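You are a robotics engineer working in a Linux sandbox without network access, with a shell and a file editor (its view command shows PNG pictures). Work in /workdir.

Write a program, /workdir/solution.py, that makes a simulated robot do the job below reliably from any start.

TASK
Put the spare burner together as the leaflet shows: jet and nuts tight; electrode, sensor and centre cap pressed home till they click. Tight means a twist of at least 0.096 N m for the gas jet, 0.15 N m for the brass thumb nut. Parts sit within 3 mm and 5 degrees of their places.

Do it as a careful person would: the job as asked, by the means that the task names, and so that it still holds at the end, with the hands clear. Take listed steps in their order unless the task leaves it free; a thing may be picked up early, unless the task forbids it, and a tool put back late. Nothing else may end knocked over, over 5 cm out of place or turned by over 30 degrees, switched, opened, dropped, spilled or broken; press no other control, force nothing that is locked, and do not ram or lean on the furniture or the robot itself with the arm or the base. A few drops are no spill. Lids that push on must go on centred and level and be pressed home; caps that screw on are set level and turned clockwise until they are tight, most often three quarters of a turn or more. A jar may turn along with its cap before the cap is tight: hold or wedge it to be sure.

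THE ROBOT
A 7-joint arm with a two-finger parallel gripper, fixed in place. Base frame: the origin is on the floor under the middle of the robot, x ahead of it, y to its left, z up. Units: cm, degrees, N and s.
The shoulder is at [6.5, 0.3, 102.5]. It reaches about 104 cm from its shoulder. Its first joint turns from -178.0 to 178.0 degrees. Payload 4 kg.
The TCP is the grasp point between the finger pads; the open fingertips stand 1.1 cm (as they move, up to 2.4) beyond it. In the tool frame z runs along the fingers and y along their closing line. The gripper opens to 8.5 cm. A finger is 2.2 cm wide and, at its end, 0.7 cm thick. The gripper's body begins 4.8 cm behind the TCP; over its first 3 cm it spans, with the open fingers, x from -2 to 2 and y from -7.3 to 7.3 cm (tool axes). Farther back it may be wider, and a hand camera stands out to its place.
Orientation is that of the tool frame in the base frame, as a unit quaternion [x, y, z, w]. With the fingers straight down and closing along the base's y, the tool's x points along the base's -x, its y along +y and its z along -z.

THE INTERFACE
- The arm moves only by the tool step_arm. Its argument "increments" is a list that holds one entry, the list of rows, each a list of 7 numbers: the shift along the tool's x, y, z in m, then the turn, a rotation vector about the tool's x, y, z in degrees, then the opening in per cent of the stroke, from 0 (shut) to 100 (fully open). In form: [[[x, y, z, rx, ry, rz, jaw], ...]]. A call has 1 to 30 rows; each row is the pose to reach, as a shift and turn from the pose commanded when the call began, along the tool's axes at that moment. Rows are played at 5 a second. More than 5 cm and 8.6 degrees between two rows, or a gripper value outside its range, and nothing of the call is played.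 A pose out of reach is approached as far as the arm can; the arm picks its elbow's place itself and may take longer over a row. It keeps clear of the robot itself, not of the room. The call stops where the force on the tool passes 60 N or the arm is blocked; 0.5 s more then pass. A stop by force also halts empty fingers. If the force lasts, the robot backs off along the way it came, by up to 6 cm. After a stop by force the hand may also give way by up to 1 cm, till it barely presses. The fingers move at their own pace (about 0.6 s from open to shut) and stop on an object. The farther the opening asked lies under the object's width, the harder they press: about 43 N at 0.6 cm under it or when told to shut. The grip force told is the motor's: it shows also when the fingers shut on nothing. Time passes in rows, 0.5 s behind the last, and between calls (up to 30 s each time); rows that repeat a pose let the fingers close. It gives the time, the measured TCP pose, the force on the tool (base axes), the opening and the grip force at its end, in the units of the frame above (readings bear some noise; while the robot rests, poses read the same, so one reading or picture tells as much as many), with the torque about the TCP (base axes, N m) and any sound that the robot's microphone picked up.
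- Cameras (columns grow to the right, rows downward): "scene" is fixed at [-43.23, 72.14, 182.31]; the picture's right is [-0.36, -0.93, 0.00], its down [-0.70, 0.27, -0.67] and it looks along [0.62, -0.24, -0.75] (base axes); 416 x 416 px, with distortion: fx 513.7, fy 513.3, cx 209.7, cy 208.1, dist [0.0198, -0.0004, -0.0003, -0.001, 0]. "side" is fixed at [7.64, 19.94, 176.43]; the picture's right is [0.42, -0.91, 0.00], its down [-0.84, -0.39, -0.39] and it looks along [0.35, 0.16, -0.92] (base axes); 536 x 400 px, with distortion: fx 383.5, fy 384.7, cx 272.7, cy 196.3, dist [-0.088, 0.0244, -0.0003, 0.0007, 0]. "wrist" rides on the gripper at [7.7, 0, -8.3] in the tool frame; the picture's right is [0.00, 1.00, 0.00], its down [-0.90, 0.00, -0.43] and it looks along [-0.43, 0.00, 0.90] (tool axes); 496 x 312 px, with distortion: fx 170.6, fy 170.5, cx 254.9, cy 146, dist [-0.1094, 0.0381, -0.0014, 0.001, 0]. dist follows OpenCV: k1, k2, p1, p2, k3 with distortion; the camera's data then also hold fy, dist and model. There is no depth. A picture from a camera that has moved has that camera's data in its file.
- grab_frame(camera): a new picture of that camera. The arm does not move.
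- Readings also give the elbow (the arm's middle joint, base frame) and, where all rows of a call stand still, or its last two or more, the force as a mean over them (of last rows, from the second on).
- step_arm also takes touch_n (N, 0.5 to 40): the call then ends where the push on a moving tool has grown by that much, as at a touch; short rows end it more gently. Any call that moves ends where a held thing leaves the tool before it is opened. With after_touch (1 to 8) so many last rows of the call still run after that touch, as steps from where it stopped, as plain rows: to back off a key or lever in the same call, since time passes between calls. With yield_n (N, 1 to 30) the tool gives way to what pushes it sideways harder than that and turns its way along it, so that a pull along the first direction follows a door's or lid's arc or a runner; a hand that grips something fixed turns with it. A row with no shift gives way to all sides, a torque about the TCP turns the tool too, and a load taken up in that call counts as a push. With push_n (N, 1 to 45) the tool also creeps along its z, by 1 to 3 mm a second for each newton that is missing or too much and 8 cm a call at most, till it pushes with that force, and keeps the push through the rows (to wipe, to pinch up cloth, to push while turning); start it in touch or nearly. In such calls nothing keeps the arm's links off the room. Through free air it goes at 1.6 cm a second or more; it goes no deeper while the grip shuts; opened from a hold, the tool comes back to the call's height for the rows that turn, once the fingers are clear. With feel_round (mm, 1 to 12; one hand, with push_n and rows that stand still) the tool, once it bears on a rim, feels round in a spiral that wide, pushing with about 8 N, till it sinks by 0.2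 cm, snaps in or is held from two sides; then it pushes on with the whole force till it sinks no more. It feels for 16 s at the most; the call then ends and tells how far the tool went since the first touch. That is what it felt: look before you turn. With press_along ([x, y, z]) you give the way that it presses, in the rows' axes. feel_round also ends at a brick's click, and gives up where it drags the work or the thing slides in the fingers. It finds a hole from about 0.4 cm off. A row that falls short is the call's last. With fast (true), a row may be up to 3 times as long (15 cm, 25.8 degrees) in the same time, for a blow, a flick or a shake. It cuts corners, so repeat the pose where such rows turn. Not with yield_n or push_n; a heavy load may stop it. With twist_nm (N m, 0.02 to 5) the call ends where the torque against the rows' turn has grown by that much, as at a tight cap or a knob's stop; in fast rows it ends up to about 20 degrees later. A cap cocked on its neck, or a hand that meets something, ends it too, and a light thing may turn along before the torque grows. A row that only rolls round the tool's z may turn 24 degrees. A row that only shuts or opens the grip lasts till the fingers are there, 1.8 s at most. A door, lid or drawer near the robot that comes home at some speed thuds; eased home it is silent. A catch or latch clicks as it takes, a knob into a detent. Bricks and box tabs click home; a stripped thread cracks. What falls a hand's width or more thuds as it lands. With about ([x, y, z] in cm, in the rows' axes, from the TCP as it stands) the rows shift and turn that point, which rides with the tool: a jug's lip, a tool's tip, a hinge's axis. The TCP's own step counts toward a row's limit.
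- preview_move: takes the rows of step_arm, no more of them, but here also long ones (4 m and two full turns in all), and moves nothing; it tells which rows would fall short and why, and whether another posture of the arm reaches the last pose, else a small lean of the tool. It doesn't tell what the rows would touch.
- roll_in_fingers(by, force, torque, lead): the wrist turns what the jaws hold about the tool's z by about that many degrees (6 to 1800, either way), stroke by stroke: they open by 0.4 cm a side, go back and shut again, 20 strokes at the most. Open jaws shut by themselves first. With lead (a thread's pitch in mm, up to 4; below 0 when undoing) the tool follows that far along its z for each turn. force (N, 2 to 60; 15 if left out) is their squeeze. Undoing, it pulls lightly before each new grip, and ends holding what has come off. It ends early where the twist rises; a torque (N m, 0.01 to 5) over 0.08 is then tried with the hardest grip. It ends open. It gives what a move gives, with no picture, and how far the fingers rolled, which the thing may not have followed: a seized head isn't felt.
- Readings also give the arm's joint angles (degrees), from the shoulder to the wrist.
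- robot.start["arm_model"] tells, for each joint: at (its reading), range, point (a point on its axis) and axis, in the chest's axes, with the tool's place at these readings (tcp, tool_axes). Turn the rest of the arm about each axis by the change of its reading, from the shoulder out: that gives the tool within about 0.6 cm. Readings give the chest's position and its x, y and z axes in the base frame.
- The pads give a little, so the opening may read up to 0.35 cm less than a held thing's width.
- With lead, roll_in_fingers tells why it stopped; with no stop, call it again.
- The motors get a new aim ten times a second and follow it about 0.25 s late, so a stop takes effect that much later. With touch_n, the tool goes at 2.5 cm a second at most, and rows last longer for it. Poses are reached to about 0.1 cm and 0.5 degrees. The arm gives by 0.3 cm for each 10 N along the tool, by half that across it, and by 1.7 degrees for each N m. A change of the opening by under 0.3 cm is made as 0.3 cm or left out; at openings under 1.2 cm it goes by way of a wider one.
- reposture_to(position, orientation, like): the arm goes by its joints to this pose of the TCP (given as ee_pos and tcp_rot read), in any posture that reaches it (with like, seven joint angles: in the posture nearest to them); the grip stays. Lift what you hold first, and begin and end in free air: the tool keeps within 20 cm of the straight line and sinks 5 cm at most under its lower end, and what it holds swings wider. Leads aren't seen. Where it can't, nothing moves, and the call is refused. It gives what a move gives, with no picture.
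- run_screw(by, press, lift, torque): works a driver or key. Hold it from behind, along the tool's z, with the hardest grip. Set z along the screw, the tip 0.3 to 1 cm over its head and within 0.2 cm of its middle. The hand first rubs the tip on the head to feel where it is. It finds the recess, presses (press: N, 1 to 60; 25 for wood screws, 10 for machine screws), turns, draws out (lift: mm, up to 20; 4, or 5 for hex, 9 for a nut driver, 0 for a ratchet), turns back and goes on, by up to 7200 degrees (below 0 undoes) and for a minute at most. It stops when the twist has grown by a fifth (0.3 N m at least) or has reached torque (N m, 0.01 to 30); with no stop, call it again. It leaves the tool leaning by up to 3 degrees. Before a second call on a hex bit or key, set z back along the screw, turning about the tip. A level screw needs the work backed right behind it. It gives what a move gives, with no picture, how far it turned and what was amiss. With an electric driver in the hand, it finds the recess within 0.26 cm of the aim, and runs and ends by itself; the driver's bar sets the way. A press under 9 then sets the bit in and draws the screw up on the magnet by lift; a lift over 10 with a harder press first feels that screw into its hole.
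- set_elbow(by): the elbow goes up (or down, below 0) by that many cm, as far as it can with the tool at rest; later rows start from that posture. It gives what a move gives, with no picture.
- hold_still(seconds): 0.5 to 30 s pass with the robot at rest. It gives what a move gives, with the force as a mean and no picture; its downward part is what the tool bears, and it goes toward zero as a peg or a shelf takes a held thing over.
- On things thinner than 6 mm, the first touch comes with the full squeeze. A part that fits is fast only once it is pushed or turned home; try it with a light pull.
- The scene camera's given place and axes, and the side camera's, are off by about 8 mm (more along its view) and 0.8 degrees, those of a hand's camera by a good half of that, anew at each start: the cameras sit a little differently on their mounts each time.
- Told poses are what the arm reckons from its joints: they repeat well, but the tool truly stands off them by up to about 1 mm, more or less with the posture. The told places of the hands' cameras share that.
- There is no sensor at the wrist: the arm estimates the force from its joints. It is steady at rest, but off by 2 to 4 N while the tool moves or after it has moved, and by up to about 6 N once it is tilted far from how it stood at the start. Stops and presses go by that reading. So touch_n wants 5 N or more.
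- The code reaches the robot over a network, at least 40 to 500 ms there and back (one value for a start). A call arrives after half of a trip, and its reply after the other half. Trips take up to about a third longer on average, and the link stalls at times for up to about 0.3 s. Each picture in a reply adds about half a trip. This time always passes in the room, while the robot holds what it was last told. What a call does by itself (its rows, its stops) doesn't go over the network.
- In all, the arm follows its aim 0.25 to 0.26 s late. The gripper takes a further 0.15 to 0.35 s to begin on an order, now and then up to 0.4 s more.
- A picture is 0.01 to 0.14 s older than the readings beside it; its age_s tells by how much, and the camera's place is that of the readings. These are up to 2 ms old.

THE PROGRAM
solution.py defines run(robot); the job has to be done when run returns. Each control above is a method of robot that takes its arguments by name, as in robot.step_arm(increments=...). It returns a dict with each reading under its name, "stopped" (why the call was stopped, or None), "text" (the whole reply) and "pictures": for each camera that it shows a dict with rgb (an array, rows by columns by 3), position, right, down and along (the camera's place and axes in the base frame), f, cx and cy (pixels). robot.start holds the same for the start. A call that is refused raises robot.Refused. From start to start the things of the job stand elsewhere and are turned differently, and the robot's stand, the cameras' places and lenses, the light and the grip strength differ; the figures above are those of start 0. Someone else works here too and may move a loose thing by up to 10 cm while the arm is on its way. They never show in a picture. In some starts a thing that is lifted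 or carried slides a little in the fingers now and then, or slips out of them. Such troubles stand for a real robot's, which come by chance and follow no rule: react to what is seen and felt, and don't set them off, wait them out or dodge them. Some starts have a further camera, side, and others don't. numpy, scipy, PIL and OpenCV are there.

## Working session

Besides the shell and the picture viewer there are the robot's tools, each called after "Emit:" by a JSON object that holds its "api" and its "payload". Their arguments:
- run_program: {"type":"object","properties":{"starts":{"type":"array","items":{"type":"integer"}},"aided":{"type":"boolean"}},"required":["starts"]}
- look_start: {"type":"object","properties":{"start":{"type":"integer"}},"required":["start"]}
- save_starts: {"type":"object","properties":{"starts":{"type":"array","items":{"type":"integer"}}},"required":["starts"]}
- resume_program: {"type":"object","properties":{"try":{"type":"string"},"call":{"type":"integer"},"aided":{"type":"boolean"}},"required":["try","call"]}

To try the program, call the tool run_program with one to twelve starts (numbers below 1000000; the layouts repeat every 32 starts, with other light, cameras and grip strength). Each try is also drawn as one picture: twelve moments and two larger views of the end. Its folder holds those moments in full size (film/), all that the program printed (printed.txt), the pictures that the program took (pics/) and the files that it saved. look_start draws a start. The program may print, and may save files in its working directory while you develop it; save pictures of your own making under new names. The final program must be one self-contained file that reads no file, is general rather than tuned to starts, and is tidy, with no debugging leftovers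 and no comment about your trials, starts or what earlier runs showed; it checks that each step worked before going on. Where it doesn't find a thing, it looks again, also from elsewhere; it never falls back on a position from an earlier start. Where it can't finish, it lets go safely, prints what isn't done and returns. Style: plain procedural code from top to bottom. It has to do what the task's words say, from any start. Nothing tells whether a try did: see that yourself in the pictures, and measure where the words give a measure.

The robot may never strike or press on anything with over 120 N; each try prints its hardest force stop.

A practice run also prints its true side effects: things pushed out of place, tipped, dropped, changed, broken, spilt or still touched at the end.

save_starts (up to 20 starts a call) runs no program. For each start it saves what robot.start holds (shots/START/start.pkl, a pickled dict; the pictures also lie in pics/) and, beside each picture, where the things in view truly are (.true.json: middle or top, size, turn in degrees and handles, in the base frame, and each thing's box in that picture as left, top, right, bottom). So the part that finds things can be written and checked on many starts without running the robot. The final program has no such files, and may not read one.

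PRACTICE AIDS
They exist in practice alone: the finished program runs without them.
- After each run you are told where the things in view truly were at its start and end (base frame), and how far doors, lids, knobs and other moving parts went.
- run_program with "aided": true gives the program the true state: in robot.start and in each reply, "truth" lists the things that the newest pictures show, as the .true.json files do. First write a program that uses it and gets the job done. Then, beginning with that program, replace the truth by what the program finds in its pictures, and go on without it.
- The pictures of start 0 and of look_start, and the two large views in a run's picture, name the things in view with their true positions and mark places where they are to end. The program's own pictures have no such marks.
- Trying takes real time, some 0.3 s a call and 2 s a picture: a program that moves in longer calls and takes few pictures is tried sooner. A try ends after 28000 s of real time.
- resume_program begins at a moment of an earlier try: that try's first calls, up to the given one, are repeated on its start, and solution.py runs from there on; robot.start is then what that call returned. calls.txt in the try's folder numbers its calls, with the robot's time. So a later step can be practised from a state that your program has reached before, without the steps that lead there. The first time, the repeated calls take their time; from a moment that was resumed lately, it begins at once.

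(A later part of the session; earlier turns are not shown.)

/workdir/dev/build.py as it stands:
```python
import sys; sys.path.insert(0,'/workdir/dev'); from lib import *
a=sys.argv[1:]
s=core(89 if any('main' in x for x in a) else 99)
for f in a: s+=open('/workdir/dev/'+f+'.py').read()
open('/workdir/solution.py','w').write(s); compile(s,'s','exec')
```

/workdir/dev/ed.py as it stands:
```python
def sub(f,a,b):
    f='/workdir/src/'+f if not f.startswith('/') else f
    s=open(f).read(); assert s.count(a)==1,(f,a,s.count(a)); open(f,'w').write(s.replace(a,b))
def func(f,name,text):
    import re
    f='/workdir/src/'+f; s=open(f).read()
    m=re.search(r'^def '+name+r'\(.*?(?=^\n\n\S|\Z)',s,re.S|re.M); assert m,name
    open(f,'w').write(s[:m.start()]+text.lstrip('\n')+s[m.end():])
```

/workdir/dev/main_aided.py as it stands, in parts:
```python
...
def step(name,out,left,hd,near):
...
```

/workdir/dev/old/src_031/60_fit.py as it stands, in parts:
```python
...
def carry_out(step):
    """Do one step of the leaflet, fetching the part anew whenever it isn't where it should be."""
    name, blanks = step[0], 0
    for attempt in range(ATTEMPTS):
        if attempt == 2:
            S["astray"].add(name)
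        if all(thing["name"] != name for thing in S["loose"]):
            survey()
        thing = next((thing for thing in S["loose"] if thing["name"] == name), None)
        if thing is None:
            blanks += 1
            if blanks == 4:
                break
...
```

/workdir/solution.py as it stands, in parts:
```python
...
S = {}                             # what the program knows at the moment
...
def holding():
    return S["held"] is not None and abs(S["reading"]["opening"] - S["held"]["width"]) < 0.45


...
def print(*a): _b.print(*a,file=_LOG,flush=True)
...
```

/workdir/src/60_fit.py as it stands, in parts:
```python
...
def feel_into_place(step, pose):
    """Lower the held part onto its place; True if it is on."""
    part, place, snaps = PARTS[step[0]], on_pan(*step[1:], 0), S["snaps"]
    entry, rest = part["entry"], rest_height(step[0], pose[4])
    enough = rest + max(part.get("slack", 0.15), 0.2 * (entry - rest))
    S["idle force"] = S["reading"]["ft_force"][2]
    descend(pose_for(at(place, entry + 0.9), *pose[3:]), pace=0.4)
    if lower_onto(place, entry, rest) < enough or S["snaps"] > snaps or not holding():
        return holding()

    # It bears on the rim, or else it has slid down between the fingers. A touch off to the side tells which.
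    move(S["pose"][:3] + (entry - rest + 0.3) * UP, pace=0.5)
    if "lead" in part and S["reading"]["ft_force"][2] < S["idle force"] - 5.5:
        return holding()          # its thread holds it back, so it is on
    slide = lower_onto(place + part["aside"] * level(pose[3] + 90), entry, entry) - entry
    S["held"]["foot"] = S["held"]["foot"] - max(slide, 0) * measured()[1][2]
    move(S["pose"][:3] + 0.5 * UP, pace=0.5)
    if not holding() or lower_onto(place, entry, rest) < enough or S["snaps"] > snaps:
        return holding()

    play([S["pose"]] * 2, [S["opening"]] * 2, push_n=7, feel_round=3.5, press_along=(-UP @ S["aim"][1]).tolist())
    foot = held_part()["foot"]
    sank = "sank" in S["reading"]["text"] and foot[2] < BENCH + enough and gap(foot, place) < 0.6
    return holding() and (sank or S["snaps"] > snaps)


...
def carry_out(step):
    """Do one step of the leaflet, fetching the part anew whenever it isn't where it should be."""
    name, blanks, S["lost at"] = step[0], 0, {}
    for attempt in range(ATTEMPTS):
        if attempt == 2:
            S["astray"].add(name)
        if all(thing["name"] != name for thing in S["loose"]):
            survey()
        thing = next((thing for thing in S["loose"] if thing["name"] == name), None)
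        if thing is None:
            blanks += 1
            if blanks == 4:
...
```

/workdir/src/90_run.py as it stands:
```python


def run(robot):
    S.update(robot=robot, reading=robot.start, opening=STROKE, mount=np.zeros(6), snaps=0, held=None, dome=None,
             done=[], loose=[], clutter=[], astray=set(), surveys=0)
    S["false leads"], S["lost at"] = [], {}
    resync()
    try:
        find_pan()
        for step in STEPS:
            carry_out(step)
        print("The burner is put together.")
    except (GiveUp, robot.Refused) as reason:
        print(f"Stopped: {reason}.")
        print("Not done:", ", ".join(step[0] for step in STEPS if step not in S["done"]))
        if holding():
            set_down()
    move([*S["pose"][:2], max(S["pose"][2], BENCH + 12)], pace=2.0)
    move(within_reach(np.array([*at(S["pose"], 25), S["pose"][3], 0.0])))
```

```bash
cd /workdir; python3 - <<'E'
import sys; sys.path.insert(0,'/workdir/dev')
from ed import *
sub('60_fit.py','''    name, blanks, S["lost at"] = step[0], 0, {}
''','''    name, blanks = step[0], 0
    S["false leads"], S["lost at"] = [], {}
''')
sub('90_run.py','''    S["false leads"], S["lost at"] = [], {}
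''','')
sub('60_fit.py','''    if "lead" in part and S["reading"]["ft_force"][2] < S["idle force"] - 5.5:
        return holding()          # its thread holds it back, so it is on
''','''    if "lead" in part and S["reading"]["ft_force"][2] < S["idle force"] - 5.5:
        # Its thread holds it back, so it is on.
        return holding()
''')
E
cp -r src dev/old/src_034; python3 dev/build.py; python3 - <<'E'
import ast,re
s=open('/workdir/solution.py').read(); t=ast.parse(s)
names=[n.name for n in t.body if isinstance(n,ast.FunctionDef)]
for n in t.body:
    if isinstance(n,ast.Assign):
        for x in ast.walk(n.targets[0]):
            if isinstance(x,ast.Name): names.append(x.id)
print([n for n in set(names) if len(re.findall(r'\b'+n+r'\b',s))<2])
for f in ast.walk(t):
    if isinstance(f,ast.FunctionDef):
        st={x.id for x in ast.walk(f) if isinstance(x,ast.Name) and isinstance(x.ctx,ast.Store)}|{a.arg for a in f.args.args}
        ld={x.id for x in ast.walk(f) if isinstance(x,ast.Name) and isinstance(x.ctx,ast.Load)}
        if st-ld-{'_'}: print(f.name,st-ld-{'_'})
print(max(map(len,s.splitlines())),len(s.splitlines()))
print(re.findall(r'.*(?:truth|open\(|pickle|print\(|trial|debug).*',s))
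print(re.findall(r'\n\n\n\n|\S\n\ndef |\S\ndef ',s))
E
grep -n "#" solution.py | cut -c1-130; md5sum solution.py
```

```text
['run']
120 1410
['        print("The burner is put together.")', '        print(f"Stopped: {reason}.")', '        print("Not done:", ", ".join(step[0] for step in STEPS if step not in S["done"]))']
['s\n\ndef ', '.\n\ndef ', '.\n\ndef ', 'n\n\ndef ', 's\n\ndef ', 'd\n\ndef ', 'g\n\ndef ', 's\n\ndef ']
23:# The bench stands against the wall of a glass dome, which leans in over it: the dome's middle as seen
24:# from the pan (out, left, height) and its radius. Then points of the hand and the room that each needs.
36:# Half sections of the round things as (radius, height): out along the foot, then up the outside.
53:# width: between the fingers. grip: the fingertips' height over the foot; lift: the same for carrying, where it
54:# differs. entry, meet, seat: the foot's height where it strikes the rim when it is off centre, where it comes
55:# to rest when it is on, and when it is home. aside: an offset at which it surely strikes that rim.
56:# slack: how far over meet it surely is on. lead, torque: for screwing. shoulder: where a push fit can be
57:# pressed from above.
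69:# The tilts at which a dropped part may come to rest on the flat, those at which it may lean on the burner,
70:# and the tilt from which it falls back on its foot.
75:# For each part a ring on it (radius, height), and the bounds of the colour seen there. A colour is the
76:# logarithm of red over green, of green over blue, and of the brightness, all against the pan's floor.
87:# The leaflet's steps: a part and its place, out toward the orange socket and to the left of that.
91:ATTEMPTS = 18                      # at each step
92:S = {}                             # what the program knows at the moment
99:# ---------------------------------------------------------------- geometry and cameras
153:    # Both maps end with a layer that tells where the room is seen. The first holds the colours'
154:    # logarithms, the second the edges' directions as the cosine and sine of twice their angle.
226:# ---------------------------------------------------------------- shapes and their outlines
227:# A thing has a name, a foot (the middle of its underside), a frame whose z is its axis, and a
228:# floor: the height under which it can't be seen. Edges are rows of a point and a direction.
268:DETAILS = {JET: ("flats", 60), RING: ("lugs", 180)}      # what shows a part's turn, and its period
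316:# ---------------------------------------------------------------- matching outlines to pictures
317:# A motion is a shift and a turn (a rotation vector about the first thing's foot), six numbers.
406:# ---------------------------------------------------------------- moving the arm
407:# A pose is [x, y, z, heading, pitch]. The pitch turns the tool about its closing line: above 0
408:# the fingers point toward the camera's side. The heading isn't wrapped, as the wrist has its ends.
455:        # The joints settle a little off each time, so the reading only nudges the reckoning.
564:        # The wrist has flipped over or the elbow has dropped; that is undone high up, away from the wall.
607:# ---------------------------------------------------------------- finding the pan
774:# ---------------------------------------------------------------- finding the parts
920:        # The cap's outline is much alike both ways up; the hollow in its underside tells.
934:        # Its outline is the same both ways round; the foot is the open, dark end.
942:# ---------------------------------------------------------------- choosing poses for the hand
1033:# ---------------------------------------------------------------- picking up and carrying
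1187:# ---------------------------------------------------------------- fitting the parts
1229:    # It bears on the rim, or else it has slid down between the fingers. A touch off to the side tells which.
1232:        # Its thread holds it back, so it is on.
6fa17e5297f161d2a3e331256261cce3  solution.py
```

Emit:
{"api": "run_program", "payload": {"starts": [100,101,102,103,104,105,106,107,108,109,110,111]}}

```text
start 100: the program ran to its end; ended at 1159 s after 500 calls; force stops 0; side effects: none; picture: runs/034_start100/film.png
truly, at the start (base frame, cm): air sleeve middle [56.0, 24.0, 75.4], turned -67.0 degrees; burner ring middle [24.4, 57.6, 75.5], turned 55.0 degrees; spark guard middle [50.0, 26.7, 77.1], turned -37.0 degrees; gas jet middle [40.7, 19.0, 74.9], turned -116.0 degrees; centre cap middle [48.8, 19.5, 74.7], turned 2.0 degrees; spark electrode middle [58.3, 37.9, 77.0], turned -55.0 degrees; flame sensor middle [61.5, 33.3, 77.1], turned -55.0 degrees; brass thumb nut middle [5.5, 48.1, 75.1], turned 164.0 degrees; brass thumb nut middle [30.0, 23.6, 75.1], turned -135.0 degrees; probe holder middle [59.9, 35.6, 75.0], turned -55.0 degrees; burner pan middle [39.7, 43.4, 76.5], turned -45.0 degrees
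truly, at the end (base frame, cm): air sleeve middle [39.8, 43.3, 76.3], turned 7.0 degrees; burner ring middle [39.8, 43.3, 79.3], turned -45.0 degrees; spark guard middle [34.3, 37.7, 78.0], turned -51.0 degrees; gas jet middle [39.8, 43.3, 76.4], turned -119.0 degrees; centre cap middle [39.8, 43.3, 80.9], turned 0.0 degrees; spark electrode middle [34.3, 37.8, 78.0], turned -55.0 degrees; flame sensor middle [45.3, 48.8, 78.1], turned 4.0 degrees; brass thumb nut middle [45.6, 37.5, 79.2], turned 128.0 degrees; brass thumb nut middle [34.0, 49.1, 79.2], turned -114.0 degrees; burner pan middle [39.8, 43.3, 76.5], turned -45.0 degrees; probe holder middle [59.9, 35.5, 75.0], turned -55.0 degrees; burner leaflet middle [43.9, 73.0, 87.3], turned -45.0 degrees
The burner is put together.

start 101: the program ran to its end; ended at 1023 s after 476 calls; force stops 0; side effects: none; picture: runs/034_start101/film.png
truly, at the start (base frame, cm): air sleeve middle [45.2, -20.6, 75.4], turned -59.0 degrees; burner ring middle [51.1, 25.7, 75.5], turned -11.0 degrees; spark guard middle [37.4, -11.8, 77.1], turned -55.0 degrees; gas jet middle [34.7, -6.9, 74.9], turned -155.0 degrees; centre cap middle [34.1, -19.2, 74.7], turned 54.0 degrees; spark electrode middle [61.4, -17.0, 77.0], turned -61.0 degrees; flame sensor middle [64.1, -21.9, 77.1], turned -61.0 degrees; brass thumb nut middle [30.2, -3.3, 75.1], turned -88.0 degrees; brass thumb nut middle [32.3, 22.2, 75.1], turned 27.0 degrees; burner pan middle [51.7, 2.6, 76.5], turned -90.0 degrees; burner leaflet middle [75.6, 20.6, 87.3], turned -90.0 degrees
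truly, at the end (base frame, cm): air sleeve middle [51.8, 2.6, 76.3], turned -59.0 degrees; burner ring middle [51.7, 2.5, 79.3], turned -90.0 degrees; spark guard middle [43.9, 2.5, 78.0], turned -56.0 degrees; gas jet middle [51.7, 2.6, 76.4], turned 150.0 degrees; centre cap middle [51.7, 2.5, 80.9], turned 39.0 degrees; spark electrode middle [43.9, 2.6, 78.0], turned -60.0 degrees; flame sensor middle [59.5, 2.6, 78.1], turned -30.0 degrees; brass thumb nut middle [51.7, 10.8, 79.2], turned -120.0 degrees; brass thumb nut middle [51.7, -5.6, 79.2], turned -1.0 degrees; burner pan middle [51.7, 2.6, 76.5], turned -90.0 degrees; probe holder middle [62.7, -19.5, 75.0], turned -61.0 degrees; burner leaflet middle [75.6, 20.6, 87.3], turned -90.0 degrees
The burner is put together.

start 102: the program ran to its end; ended at 1084 s after 558 calls; force stops 0; side effects: none; picture: runs/034_start102/film.png
truly, at the start (base frame, cm): air sleeve middle [40.0, 28.0, 75.4], turned 76.0 degrees; burner ring middle [14.7, 64.1, 75.5], turned 51.0 degrees; spark guard middle [51.3, 51.3, 77.1], turned -153.0 degrees; gas jet middle [5.3, 45.0, 74.9], turned 83.0 degrees; centre cap middle [34.4, 20.7, 74.7], turned -56.0 degrees; spark electrode middle [48.0, 41.6, 77.0], turned -63.0 degrees; flame sensor middle [50.5, 36.6, 77.1], turned -63.0 degrees; brass thumb nut middle [8.7, 40.1, 75.1], turned 165.0 degrees; brass thumb nut middle [7.3, 49.3, 75.1], turned -4.0 degrees
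truly, at the end (base frame, cm): air sleeve middle [29.8, 48.4, 76.3], turned 88.0 degrees; burner ring middle [29.7, 48.5, 79.3], turned -45.0 degrees; spark guard middle [24.2, 42.9, 78.0], turned -33.0 degrees; gas jet middle [29.8, 48.4, 76.4], turned 16.0 degrees; centre cap middle [29.7, 48.5, 80.9], turned -56.0 degrees; spark electrode middle [24.3, 42.9, 78.0], turned -63.0 degrees; flame sensor middle [35.3, 53.9, 78.1], turned -43.0 degrees; brass thumb nut middle [24.0, 54.2, 79.2], turned 156.0 degrees; brass thumb nut middle [35.6, 42.6, 79.2], turned -19.0 degrees; burner pan middle [29.8, 48.4, 76.5], turned -45.0 degrees; probe holder middle [49.3, 39.1, 75.0], turned -63.0 degrees; burner leaflet middle [33.9, 78.0, 87.3], turned -45.0 degrees
The burner is put together.

start 103: the program ran to its end; ended at 1851 s after 1246 calls; force stops 0; side effects: none; picture: runs/034_start103/film.png
truly, at the start (base frame, cm): air sleeve middle [47.3, 29.7, 75.4], turned 134.0 degrees; burner ring middle [20.0, 68.5, 75.5], turned 44.0 degrees; spark guard middle [33.5, 26.5, 77.1], turned 43.0 degrees; gas jet middle [10.8, 52.4, 74.9], turned -18.0 degrees; centre cap middle [65.2, 47.5, 74.7], turned -13.0 degrees; spark electrode middle [52.9, 47.4, 77.0], turned -58.0 degrees; flame sensor middle [55.9, 42.7, 77.1], turned -58.0 degrees; brass thumb nut middle [13.2, 45.1, 75.1], turned -159.0 degrees; brass thumb nut middle [16.4, 52.1, 75.1], turned -158.0 degrees; burner pan middle [34.7, 53.4, 76.5], turned -45.0 degrees
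truly, at the end (base frame, cm): air sleeve middle [34.7, 53.5, 76.3], turned 128.0 degrees; burner ring middle [34.7, 53.6, 79.3], turned -45.0 degrees; spark guard middle [33.5, 26.5, 77.1], turned 43.0 degrees; gas jet middle [34.7, 53.5, 76.4], turned -45.0 degrees; centre cap middle [65.2, 47.5, 74.7], turned -13.0 degrees; spark electrode middle [29.2, 48.0, 78.0], turned -57.0 degrees; flame sensor middle [40.3, 59.0, 78.1], turned -42.0 degrees; brass thumb nut middle [29.0, 59.3, 79.2], turned -155.0 degrees; burner pan middle [34.7, 53.5, 76.5], turned -45.0 degrees; probe holder middle [54.4, 45.0, 75.0], turned -58.0 degrees; burner leaflet middle [38.9, 83.0, 87.3], turned -45.0 degrees
Stopped: the brass thumb nut couldn't be fetched and fitted.
Not done: brass thumb nut, centre cap, spark guard

start 104: the program ran to its end; ended at 918 s after 458 calls; force stops 0; side effects: none; picture: runs/034_start104/film.png
truly, at the start (base frame, cm): air sleeve middle [42.4, 27.1, 75.4], turned 127.0 degrees; burner ring middle [15.7, 65.0, 75.5], turned 47.0 degrees; spark guard middle [35.2, 18.2, 77.1], turned 121.0 degrees; gas jet middle [48.2, 26.6, 74.9], turned -117.0 degrees; centre cap middle [32.0, 28.4, 74.7], turned -144.0 degrees; spark electrode middle [47.4, 48.8, 77.0], turned -58.0 degrees; flame sensor middle [50.4, 44.0, 77.1], turned -58.0 degrees; brass thumb nut middle [24.1, 24.7, 75.1], turned -49.0 degrees; brass thumb nut middle [6.3, 46.4, 75.1], turned 18.0 degrees; burner pan middle [29.7, 48.4, 76.5], turned -45.0 degrees; probe holder middle [48.9, 46.4, 75.0], turned -58.0 degrees
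truly, at the end (base frame, cm): air sleeve middle [29.9, 48.4, 76.3], turned 129.0 degrees; burner ring middle [29.8, 48.4, 79.3], turned -44.0 degrees; spark guard middle [24.4, 42.8, 78.0], turned 92.0 degrees; gas jet middle [29.8, 48.4, 76.4], turned -165.0 degrees; centre cap middle [29.8, 48.4, 80.9], turned -143.0 degrees; spark electrode middle [24.3, 42.8, 78.0], turned -88.0 degrees; flame sensor middle [35.3, 53.9, 78.1], turned -61.0 degrees; brass thumb nut middle [35.6, 42.6, 79.2], turned -50.0 degrees; brass thumb nut middle [24.0, 54.1, 79.2], turned 23.0 degrees; burner pan middle [29.8, 48.4, 76.5], turned -45.0 degrees; probe holder middle [48.9, 46.4, 75.0], turned -58.0 degrees; burner leaflet middle [33.9, 78.0, 87.3], turned -45.0 degrees
The burner is put together.

start 105: the program ran to its end; ended at 914 s after 458 calls; force stops 0; side effects: none; picture: runs/034_start105/film.png
truly, at the start (base frame, cm): air sleeve middle [55.1, 24.1, 75.4], turned 179.0 degrees; burner ring middle [33.1, 58.8, 75.5], turned 44.0 degrees; spark guard middle [47.0, 19.9, 77.1], turned 129.0 degrees; gas jet middle [37.4, 26.7, 74.9], turned -56.0 degrees; centre cap middle [56.8, 13.3, 74.7], turned -120.0 degrees; spark electrode middle [73.3, 39.5, 77.0], turned -72.0 degrees; flame sensor middle [75.0, 34.2, 77.1], turned -72.0 degrees; brass thumb nut middle [29.7, 43.0, 75.1], turned -165.0 degrees; brass thumb nut middle [21.5, 40.0, 75.1], turned -100.0 degrees; burner pan middle [49.7, 43.4, 76.5], turned -45.0 degrees
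truly, at the end (base frame, cm): air sleeve middle [49.7, 43.5, 76.3], turned -150.0 degrees; burner ring middle [49.7, 43.3, 79.3], turned -45.0 degrees; spark guard middle [44.2, 37.9, 78.0], turned 124.0 degrees; gas jet middle [49.7, 43.4, 76.4], turned -59.0 degrees; centre cap middle [49.7, 43.3, 80.9], turned -117.0 degrees; spark electrode middle [44.2, 37.9, 78.0], turned -55.0 degrees; flame sensor middle [55.2, 48.9, 78.1], turned -71.0 degrees; brass thumb nut middle [55.5, 37.6, 79.2], turned -176.0 degrees; brass thumb nut middle [43.9, 49.2, 79.2], turned -100.0 degrees; burner pan middle [49.7, 43.4, 76.5], turned -45.0 degrees; probe holder middle [74.1, 36.9, 75.0], turned -72.0 degrees; burner leaflet middle [53.9, 73.0, 87.3], turned -45.0 degrees
The burner is put together.

start 106: the program ran to its end; ended at 922 s after 467 calls; force stops 0; side effects: none; picture: runs/034_start106/film.png
truly, at the start (base frame, cm): air sleeve middle [49.0, 26.8, 75.4], turned 175.0 degrees; burner ring middle [25.8, 69.7, 75.5], turned 44.0 degrees; spark guard middle [61.8, 55.8, 77.1], turned 139.0 degrees; gas jet middle [21.1, 40.5, 74.9], turned -140.0 degrees; centre cap middle [40.3, 28.3, 74.7], turned 17.0 degrees; spark electrode middle [57.9, 46.7, 77.0], turned -41.0 degrees; flame sensor middle [62.1, 43.0, 77.1], turned -41.0 degrees; brass thumb nut middle [12.0, 51.6, 75.1], turned 63.0 degrees; brass thumb nut middle [21.7, 49.7, 75.1], turned -72.0 degrees; burner pan middle [39.7, 53.4, 76.5], turned -45.0 degrees
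truly, at the end (base frame, cm): air sleeve middle [39.8, 53.4, 76.3], turned 160.0 degrees; burner ring middle [39.7, 53.4, 79.3], turned -45.0 degrees; spark guard middle [34.3, 47.8, 78.0], turned 137.0 degrees; gas jet middle [39.7, 53.4, 76.4], turned -134.0 degrees; centre cap middle [39.8, 53.4, 80.9], turned 32.0 degrees; spark electrode middle [34.2, 47.9, 78.0], turned -41.0 degrees; flame sensor middle [45.3, 58.9, 78.1], turned -23.0 degrees; brass thumb nut middle [45.5, 47.6, 79.2], turned 20.0 degrees; brass thumb nut middle [33.9, 59.2, 79.2], turned -65.0 degrees; burner pan middle [39.7, 53.4, 76.5], turned -45.0 degrees; probe holder middle [60.0, 44.9, 75.0], turned -41.0 degrees; burner leaflet middle [43.9, 83.0, 87.3], turned -45.0 degrees
The burner is put together.

start 107: the program ran to its end; ended at 893 s after 431 calls; force stops 0; side effects: none; picture: runs/034_start107/film.png
truly, at the start (base frame, cm): air sleeve middle [54.2, 37.4, 75.4], turned 73.0 degrees; burner ring middle [21.7, 68.6, 75.5], turned 45.0 degrees; spark guard middle [40.7, 34.9, 77.1], turned -151.0 degrees; gas jet middle [32.7, 28.0, 74.9], turned -179.0 degrees; centre cap middle [42.2, 28.1, 74.7], turned -31.0 degrees; spark electrode middle [52.5, 49.7, 77.0], turned -58.0 degrees; flame sensor middle [55.4, 45.0, 77.1], turned -58.0 degrees; brass thumb nut middle [4.4, 64.8, 75.1], turned 41.0 degrees; brass thumb nut middle [15.0, 52.1, 75.1], turned -177.0 degrees; probe holder middle [53.9, 47.3, 75.0], turned -58.0 degrees; burner pan middle [34.7, 53.4, 76.5], turned -45.0 degrees
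truly, at the end (base frame, cm): air sleeve middle [34.7, 53.4, 76.3], turned 88.0 degrees; burner ring middle [34.7, 53.4, 79.3], turned -45.0 degrees; spark guard middle [29.3, 47.9, 78.0], turned 179.0 degrees; gas jet middle [34.8, 53.4, 76.4], turned 180.0 degrees; centre cap middle [34.7, 53.4, 80.9], turned -1.0 degrees; spark electrode middle [29.2, 47.9, 78.0], turned -59.0 degrees; flame sensor middle [40.3, 58.9, 78.1], turned -24.0 degrees; brass thumb nut middle [40.5, 47.6, 79.2], turned 40.0 degrees; brass thumb nut middle [29.0, 59.2, 79.2], turned 168.0 degrees; burner pan middle [34.8, 53.4, 76.5], turned -45.0 degrees; probe holder middle [53.9, 47.4, 75.0], turned -58.0 degrees; burner leaflet middle [38.9, 83.0, 87.3], turned -45.0 degrees
The burner is put together.

start 108: the program ran to its end; ended at 1051 s after 443 calls; force stops 0; side effects: none; picture: runs/034_start108/film.png
truly, at the start (base frame, cm): air sleeve middle [66.7, 26.0, 75.4], turned -152.0 degrees; burner ring middle [25.0, 57.2, 75.5], turned 76.0 degrees; spark guard middle [52.4, 17.6, 77.1], turned 38.0 degrees; gas jet middle [45.1, 24.1, 74.9], turned -51.0 degrees; centre cap middle [34.9, 23.5, 74.7], turned 148.0 degrees; spark electrode middle [67.7, 45.7, 77.0], turned -47.0 degrees; flame sensor middle [71.5, 41.6, 77.1], turned -47.0 degrees; brass thumb nut middle [12.8, 44.2, 75.1], turned -3.0 degrees; brass thumb nut middle [25.7, 40.2, 75.1], turned 27.0 degrees; burner pan middle [44.7, 43.4, 76.5], turned -45.0 degrees; probe holder middle [69.6, 43.7, 75.0], turned -47.0 degrees
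truly, at the end (base frame, cm): air sleeve middle [44.7, 43.3, 76.3], turned -92.0 degrees; burner ring middle [44.6, 43.4, 79.3], turned -45.0 degrees; spark guard middle [39.2, 37.9, 78.0], turned 38.0 degrees; gas jet middle [44.7, 43.4, 76.4], turned -60.0 degrees; centre cap middle [44.6, 43.4, 80.9], turned 162.0 degrees; spark electrode middle [39.2, 37.9, 78.0], turned -32.0 degrees; flame sensor middle [50.2, 48.9, 78.1], turned -77.0 degrees; brass thumb nut middle [50.5, 37.6, 79.2], turned -31.0 degrees; brass thumb nut middle [38.9, 49.2, 79.2], turned 23.0 degrees; burner pan middle [44.7, 43.4, 76.5], turned -45.0 degrees; probe holder middle [69.6, 43.6, 75.0], turned -47.0 degrees; burner leaflet middle [48.9, 73.0, 87.3], turned -45.0 degrees
The burner is put together.

start 109: the program ran to its end; ended at 900 s after 430 calls; force stops 0; side effects: none; picture: runs/034_start109/film.png
truly, at the start (base frame, cm): air sleeve middle [36.8, 23.0, 75.4], turned -131.0 degrees; burner ring middle [29.4, 60.2, 75.5], turned 51.0 degrees; spark guard middle [59.3, 24.8, 77.1], turned 61.0 degrees; gas jet middle [47.0, 24.3, 74.9], turned -89.0 degrees; centre cap middle [53.8, 18.0, 74.7], turned -179.0 degrees; spark electrode middle [69.2, 44.5, 77.0], turned -82.0 degrees; flame sensor middle [70.0, 38.9, 77.1], turned -82.0 degrees; brass thumb nut middle [21.5, 43.7, 75.1], turned -97.0 degrees; brass thumb nut middle [16.0, 45.9, 75.1], turned -170.0 degrees
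truly, at the end (base frame, cm): air sleeve middle [44.8, 43.4, 76.3], turned -131.0 degrees; burner ring middle [44.8, 43.4, 79.3], turned -45.0 degrees; spark guard middle [39.2, 37.8, 78.0], turned 92.0 degrees; gas jet middle [44.8, 43.3, 76.4], turned -74.0 degrees; centre cap middle [44.8, 43.4, 80.9], turned -178.0 degrees; spark electrode middle [39.3, 37.8, 78.0], turned -71.0 degrees; flame sensor middle [50.3, 48.9, 78.1], turned -67.0 degrees; brass thumb nut middle [50.6, 37.6, 79.2], turned -95.0 degrees; brass thumb nut middle [39.0, 49.1, 79.2], turned -168.0 degrees; burner pan middle [44.8, 43.3, 76.5], turned -45.0 degrees; probe holder middle [69.7, 41.7, 75.0], turned -81.0 degrees; burner leaflet middle [48.9, 73.0, 87.3], turned -45.0 degrees
The burner is put together.

start 110: the program ran to its end; ended at 914 s after 475 calls; force stops 0; side effects: none; picture: runs/034_start110/film.png
truly, at the start (base frame, cm): air sleeve middle [52.9, 13.7, 75.4], turned 27.0 degrees; burner ring middle [27.2, 52.0, 75.5], turned 57.0 degrees; spark guard middle [39.9, 15.2, 77.1], turned -91.0 degrees; gas jet middle [47.3, 10.0, 74.9], turned -32.0 degrees; centre cap middle [66.5, 24.6, 74.7], turned -178.0 degrees; spark electrode middle [65.6, 33.7, 77.0], turned -14.0 degrees; flame sensor middle [71.0, 32.3, 77.1], turned -14.0 degrees; brass thumb nut middle [46.5, 17.3, 75.1], turned 132.0 degrees; brass thumb nut middle [26.1, 30.7, 75.1], turned 54.0 degrees; burner pan middle [44.7, 38.4, 76.5], turned -45.0 degrees; burner leaflet middle [48.9, 68.0, 87.3], turned -45.0 degrees
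truly, at the end (base frame, cm): air sleeve middle [44.7, 38.4, 76.3], turned 26.0 degrees; burner ring middle [44.8, 38.4, 79.3], turned -45.0 degrees; spark guard middle [39.3, 32.9, 78.0], turned -91.0 degrees; gas jet middle [44.7, 38.4, 76.4], turned -30.0 degrees; centre cap middle [44.8, 38.4, 80.9], turned -163.0 degrees; spark electrode middle [39.2, 32.9, 78.0], turned 0.0 degrees; flame sensor middle [50.2, 43.9, 78.1], turned 15.0 degrees; brass thumb nut middle [50.5, 32.6, 79.2], turned 90.0 degrees; brass thumb nut middle [38.9, 44.2, 79.2], turned 66.0 degrees; burner pan middle [44.7, 38.4, 76.5], turned -45.0 degrees; probe holder middle [68.2, 33.0, 75.0], turned -14.0 degrees; burner leaflet middle [48.9, 68.0, 87.3], turned -45.0 degrees
The burner is put together.

start 111: the program ran to its end; ended at 958 s after 439 calls; force stops 0; side effects: none; picture: runs/034_start111/film.png
truly, at the start (base frame, cm): air sleeve middle [63.8, 56.6, 75.4], turned -115.0 degrees; burner ring middle [21.9, 66.6, 75.5], turned 54.0 degrees; spark guard middle [55.8, 34.2, 77.1], turned -52.0 degrees; gas jet middle [14.7, 48.9, 74.9], turned -103.0 degrees; centre cap middle [46.4, 28.7, 74.7], turned 45.0 degrees; spark electrode middle [57.5, 47.6, 77.0], turned -45.0 degrees; flame sensor middle [61.5, 43.6, 77.1], turned -45.0 degrees; brass thumb nut middle [19.6, 49.6, 75.1], turned -162.0 degrees; brass thumb nut middle [36.7, 32.7, 75.1], turned 34.0 degrees; burner pan middle [39.7, 53.4, 76.5], turned -45.0 degrees; probe holder middle [59.5, 45.6, 75.0], turned -45.0 degrees
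truly, at the end (base frame, cm): air sleeve middle [39.8, 53.4, 76.3], turned -100.0 degrees; burner ring middle [39.7, 53.5, 79.3], turned -45.0 degrees; spark guard middle [34.2, 47.9, 78.0], turned -53.0 degrees; gas jet middle [39.7, 53.4, 76.4], turned -164.0 degrees; centre cap middle [39.7, 53.5, 80.9], turned 75.0 degrees; spark electrode middle [34.2, 47.9, 78.0], turned -46.0 degrees; flame sensor middle [45.2, 58.9, 78.1], turned -16.0 degrees; brass thumb nut middle [45.5, 47.6, 79.2], turned -176.0 degrees; brass thumb nut middle [33.9, 59.2, 79.2], turned 49.0 degrees; burner pan middle [39.7, 53.4, 76.5], turned -45.0 degrees; probe holder middle [59.5, 45.6, 75.0], turned -45.0 degrees; burner leaflet middle [43.9, 83.0, 87.3], turned -45.0 degrees
The burner is put together.
```

```bash
cd /workdir; md5sum solution.py; ls runs | tail -20; ls runs/034_start103; cat runs/034_start103/printed.txt; ls runs/034_start103/pics | wc -l; wc -l runs/034_start*/calls.txt
```

```text
6fa17e5297f161d2a3e331256261cce3  solution.py
033_start208
033_start209
033_start210
033_start211
033_start213
033_start215
033_start218
033_start219
034_start100
034_start101
034_start102
034_start103
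034_start104
034_start105
034_start106
034_start107
034_start108
034_start109
034_start110
034_start111
calls.txt
film
film.png
pics
printed.txt
solution.py
Stopped: the brass thumb nut couldn't be fetched and fitted.
Not done: brass thumb nut, centre cap, spark guard
570
   500 runs/034_start100/calls.txt
   476 runs/034_start101/calls.txt
   558 runs/034_start102/calls.txt
  1246 runs/034_start103/calls.txt
   458 runs/034_start104/calls.txt
   458 runs/034_start105/calls.txt
   467 runs/034_start106/calls.txt
   431 runs/034_start107/calls.txt
   443 runs/034_start108/calls.txt
   430 runs/034_start109/calls.txt
   475 runs/034_start110/calls.txt
   439 runs/034_start111/calls.txt
  6381 total
```

View /workdir/runs/034_start103/film.png

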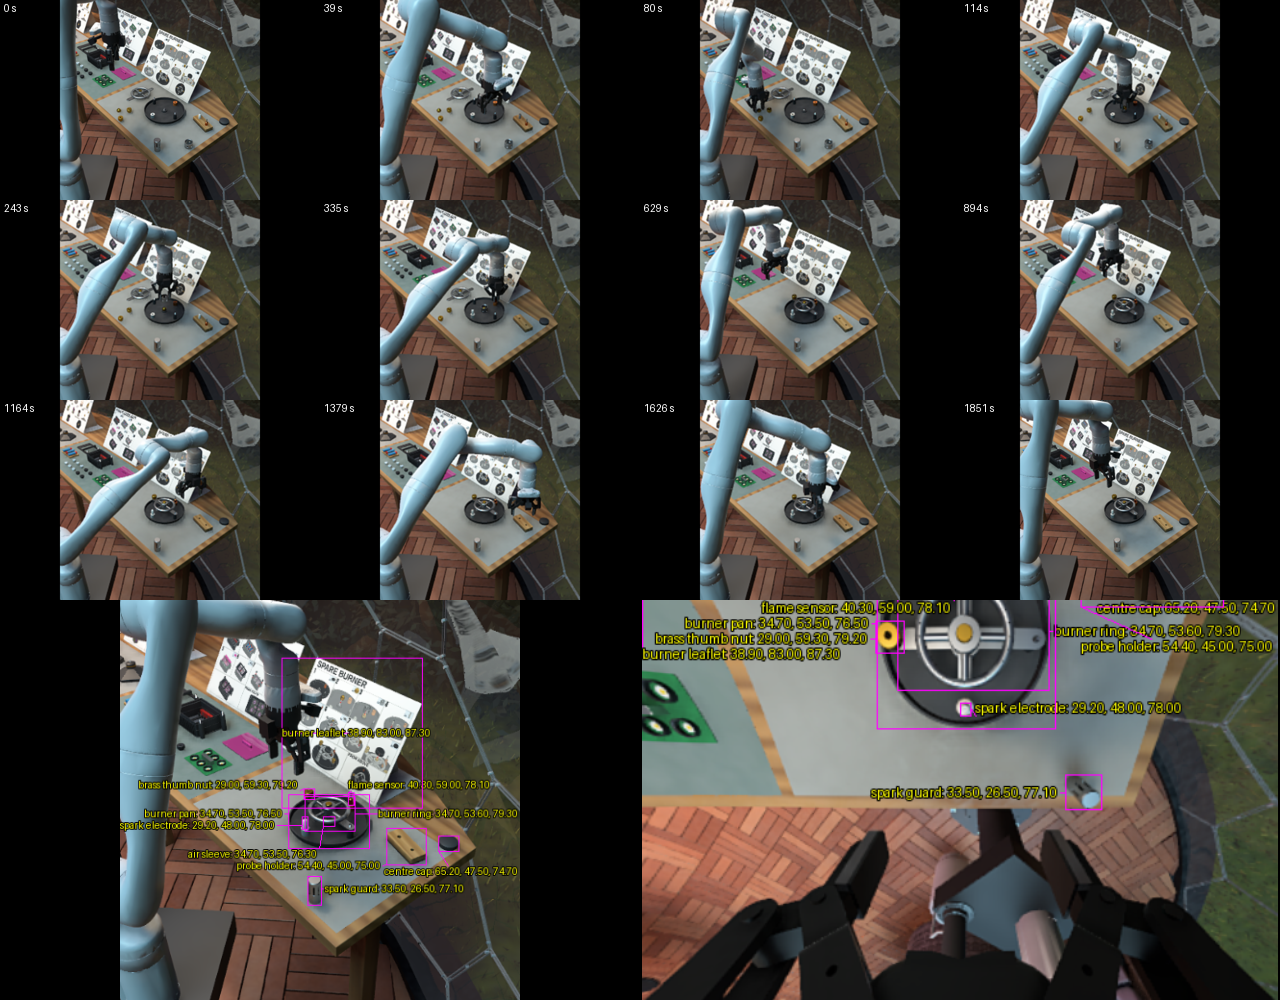

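```bash
cd /workdir; head -c 1500 runs/034_start103/calls.txt; echo; grep -n -i -E "left|leav|slip|thud|sound|click|torque|snap" runs/034_start103/calls.txt | cut -c1-260 | head -60
```

```text
1 2.5 s reposture_to
2 2.6 s grab_frame
3 4.9 s step_arm
4 5.7 s step_arm
5 5.7 s grab_frame
6 7.0 s step_arm
7 8.4 s step_arm
8 9.2 s step_arm
9 9.2 s grab_frame
10 11.1 s step_arm
11 11.8 s step_arm
12 11.9 s grab_frame
13 13.5 s step_arm
14 14.3 s step_arm
15 14.3 s grab_frame
16 17.6 s step_arm
17 19.0 s set_elbow
18 19.7 s step_arm
19 19.8 s grab_frame
20 23.0 s step_arm
21 24.3 s set_elbow
22 25.1 s step_arm
23 25.1 s grab_frame
24 26.6 s step_arm
25 28.8 s step_arm
26 30.1 s set_elbow
27 30.8 s step_arm
28 30.9 s grab_frame
29 32.7 s step_arm
30 33.5 s step_arm
31 33.5 s grab_frame
32 39.1 s step_arm
33 39.9 s step_arm
34 39.9 s grab_frame
35 41.8 s step_arm
36 42.5 s step_arm
37 42.6 s grab_frame
38 44.4 s step_arm
39 45.2 s step_arm
40 45.3 s grab_frame
41 47.2 s step_arm
42 47.9 s step_arm
43 48.0 s grab_frame
44 53.0 s step_arm
45 54.2 s step_arm
46 55.0 s set_elbow
47 55.8 s step_arm
48 55.9 s grab_frame
49 57.9 s step_arm
50 59.1 s set_elbow
51 60.1 s step_arm
52 60.2 s grab_frame
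53 62.0 s step_arm
54 62.8 s step_arm
55 62.8 s grab_frame
56 64.7 s step_arm
57 65.4 s step_arm
58 65.5 s grab_frame
59 74.9 s step_arm
60 75.7 s step_arm
61 75.7 s grab_frame
62 77.2 s step_arm
63 78.4 s step_arm
64 78.5 s grab_frame
65 80.3 s step_arm
66 81.3 s step_arm
67 82.5 s step_arm
68 83.4 s step_arm
69 86.0 s step_arm
70 86.8 s step_arm
71 86.8 s grab_frame
72 87.8 s step_arm
73 88.6 s step_arm
74 91.3 s step_arm
75 92.1 s step_arm
76 92.9 s step_arm
77 93.6 s step_arm
78 94.
```

```bash
cd /workdir; cat src/60_fit.py src/90_run.py
```

```text
# ---------------------------------------------------------------- fitting the parts

def rest_height(name, pitch):
    """How low the held part's foot goes on its place; steeply leaning fingers let it only part of the way in."""
    return PARTS[name]["entry"] - 0.7 if pitch > 35 and name in PROBES else PARTS[name]["meet"]


def choose_placing(step):
    """The pose at which the held part stands upright on its place, and what it costs."""
    name, pitch = step[0], righting_pitch()
    if not -36 < pitch < (73 if name in PROBES else 43):
        return None, np.inf
    pitch = pitch if abs(pitch) > 1.5 else 0.0
    headings = S["pan"][2] + np.arange(0, 360, 15)
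    if name == RING:
        lugs = heading_of(tool_axes(0, pitch) @ S["held"]["frame"][:, 0])
        headings = S["pan"][2] + np.array([90, -90]) - lugs
    foot = on_pan(*step[1:], rest_height(name, pitch))
    return best_pose([(pose_for(foot, heading, pitch), 0) for heading in headings],
                     PARTS[name]["width"] + 1.5, obstacles())


def lower_onto(place, entry, rest):
    """Bring the held part's foot over a place and lower it till it bears; returns its height."""
    spot = S["held"]["foot"]
    move(pose_for(at(place, carried(spot)[2] - BENCH), *S["pose"][3:]))
    reached = sink(spot, at(place, max(entry - 0.5, rest - 0.25)), 5)
    if reached[2] < BENCH + entry - 0.45:
        reached = sink(spot, at(reached, rest), 6)
    return reached[2] - BENCH


def feel_into_place(step, pose):
    """Lower the held part onto its place; True if it is on."""
    part, place, snaps = PARTS[step[0]], on_pan(*step[1:], 0), S["snaps"]
    entry, rest = part["entry"], rest_height(step[0], pose[4])
    enough = rest + max(part.get("slack", 0.15), 0.2 * (entry - rest))
    S["idle force"] = S["reading"]["ft_force"][2]
    descend(pose_for(at(place, entry + 0.9), *pose[3:]), pace=0.4)
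    if lower_onto(place, entry, rest) < enough or S["snaps"] > snaps or not holding():
        return holding()

    # It bears on the rim, or else it has slid down between the fingers. A touch off to the side tells which.
    move(S["pose"][:3] + (entry - rest + 0.3) * UP, pace=0.5)
    if "lead" in part and S["reading"]["ft_force"][2] < S["idle force"] - 5.5:
        # Its thread holds it back, so it is on.
        return holding()
    slide = lower_onto(place + part["aside"] * level(pose[3] + 90), entry, entry) - entry
    S["held"]["foot"] = S["held"]["foot"] - max(slide, 0) * measured()[1][2]
    move(S["pose"][:3] + 0.5 * UP, pace=0.5)
    if not holding() or lower_onto(place, entry, rest) < enough or S["snaps"] > snaps:
        return holding()

    play([S["pose"]] * 2, [S["opening"]] * 2, push_n=7, feel_round=3.5, press_along=(-UP @ S["aim"][1]).tolist())
    foot = held_part()["foot"]
    sank = "sank" in S["reading"]["text"] and foot[2] < BENCH + enough and gap(foot, place) < 0.6
    return holding() and (sank or S["snaps"] > snaps)


def put_on(step):
    """Carry the held part to its place, check the pan and the hold there, and set it on; True if it is on."""
    checked = False
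    for _ in range(6):
        pose, cost = choose_placing(step)
        if cost > 10 or not carry_over(pose):
            break
        if checked and feel_into_place(step, pose):
            return True
        if checked:
            checked = False
            continue
        cam = look()
        if step[0] == RING:
            note_slide(cam)
        blank_out(cam, held_part())
        checked = not pan_has_moved(cam, 0.5)
    return False


def leave_on_place(step):
    """Let go of the step's part if it is held; returns it as it stands on its place."""
    thing = seated(step, PARTS[step[0]]["meet"])
    if S["held"] is not None:
        felt = let_go()
        thing["foot"][:2] = felt["foot"][:2]
        thing["frame"] = turn(heading_of(felt["frame"][:, 0]) * UP)
    return thing


def grip_on_place(thing):
    """Take hold of a part that stands on its place, with the hand as upright as can be."""
    part = PARTS[thing["name"]]
    pose = choose_grip(thing, part["grip"], part["width"])[0]
    return (pose is not None and travel(hover_over(thing, pose), part["width"] + 1.5, 0)
            and close_on(thing, pose, part["width"]))


def screw_tight(step):
    """Turn the part clockwise till the twist has risen to its torque, with a fresh grip and if need be a second one.

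    Returns whether it came tight, and by what share of its thread the fingers have turned it.
    """
    part, tight, rolled = PARTS[step[0]], False, 0.0
    for _ in range(2):
        if tight or not grip_on_place(leave_on_place(step)):
            continue
        for _ in range(4):
            reply = S["robot"].roll_in_fingers(by=1800, force=15, torque=part["torque"], lead=part["lead"])
            take_reading(reply)
            resync()
            S["opening"], tight = reply["opening"], "rose to the torque" in reply["text"]
            rolled += reply["fingers rolled"]
            if tight or reply["stopped"] or abs(reply["opening"] - part["width"] - 1) > 0.6:
                break
        let_go()
    return tight, rolled / 3600 * part["lead"] / (part["meet"] - part["seat"])


def press_home(step, snaps):
    """Push the part till it snaps in: in the grip at first, and if it slides there, from above."""
    part = PARTS[step[0]]
    if S["held"] is not None and abs(S["pose"][4]) <= 25 and S["snaps"] == snaps:
        spot = S["held"]["foot"]
        sink(spot, at(carried(spot), part["seat"] - 0.3), 24)
    thing = leave_on_place(step)
    for _ in range(2):
        pose = choose_grip(thing, part["shoulder"] + 0.25, 0.4)[0]
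        if S["snaps"] > snaps or pose is None or not travel(hover_over(thing, pose), 2.0, 0):
            break
        descend(pose)
        set_fingers(0)
        S["idle force"] = S["reading"]["ft_force"][2]
        sink(np.zeros(3), measured()[0] - 1.2 * UP, 32)
        set_fingers(2.0)
        move(hover_over(thing, pose), pace=1.0)
    return S["snaps"] > snaps


def seen_on_place(step):
    """The step's part as it is seen on its place, or None. In doubt the camera looks from further sides."""
    views = []
    for heading in (None, 90, -90):
        if heading is not None:
            views.append(look_from(on_pan(*step[1:], 12), S["pan"][2] + heading))
            pan_has_moved(views[-1], 0)
        things = with_details(seated(step, PARTS[step[0]]["seat"]))[:1 + (step[0] == RING)]
        views = views or [look()]
        found = align(views, things, np.eye(3, 6), (0.2, 0.1), (0.2, 0.1), (1.3, 0.05))
        score = support(views, found)[0]
        if score > 0.36 and abs(found[0]["foot"][2] - things[0]["foot"][2]) < 0.3:
            break
    return found[0] if score > 0.28 else None


def make_fast(step, snaps):
    """Finish a step whose part is on its place; True if it is home. One that is loose there is taken off again."""
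    part = PARTS[step[0]]
    if "shoulder" in part and press_home(step, snaps):
        return True
    tight, share = screw_tight(step) if "lead" in part else (False, 0.0)
    leave_on_place(step)
    thing = seen_on_place(step)
    if thing is None:
        return False
    down = thing["foot"][2] < BENCH + part["seat"] + 0.35 or share > 0.75
    if down and "shoulder" not in part and tight == ("lead" in part):
        return True
    if grip_on_place(thing) and (tight or "shoulder" in part):
        let_go()
        raise GiveUp(f"the {step[0]} is on its place but won't go home")
    return False


def carry_out(step):
    """Do one step of the leaflet, fetching the part anew whenever it isn't where it should be."""
    name, blanks = step[0], 0
    S["false leads"], S["lost at"] = [], {}
    for attempt in range(ATTEMPTS):
        if attempt == 2:
            S["astray"].add(name)
        if all(thing["name"] != name for thing in S["loose"]):
            survey()
        thing = next((thing for thing in S["loose"] if thing["name"] == name), None)
        if thing is None:
            blanks += 1
            if blanks == 4:
                break
            S["false leads"] = []
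            S["astray"].add(name)
            continue
        taken, snaps = pick_up(thing), S["snaps"]
        S["loose"] = [other for other in S["loose"] if other is not thing]
        if not taken:
            continue
        on = put_on(step)
        if not on and not holding():
            S["held"] = None
            on = gap(S["pose"], on_pan(*step[1:], 0)) < 4 and seen_on_place(step) is not None
        if on and make_fast(step, snaps):
            S["done"].append(step)
            return
        if holding():
            set_down()
        S["astray"].add(name)
        S["lost at"] = {name: S["pose"][:3]}
    raise GiveUp(f"the {name} couldn't be fetched and fitted")


def run(robot):
    S.update(robot=robot, reading=robot.start, opening=STROKE, mount=np.zeros(6), snaps=0, held=None, dome=None,
             done=[], loose=[], clutter=[], astray=set(), surveys=0)
    resync()
    try:
        find_pan()
        for step in STEPS:
            carry_out(step)
        print("The burner is put together.")
    except (GiveUp, robot.Refused) as reason:
        print(f"Stopped: {reason}.")
        print("Not done:", ", ".join(step[0] for step in STEPS if step not in S["done"]))
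        if holding():
            set_down()
    move([*S["pose"][:2], max(S["pose"][2], BENCH + 12)], pace=2.0)
    move(within_reach(np.array([*at(S["pose"], 25), S["pose"][3], 0.0])))
```

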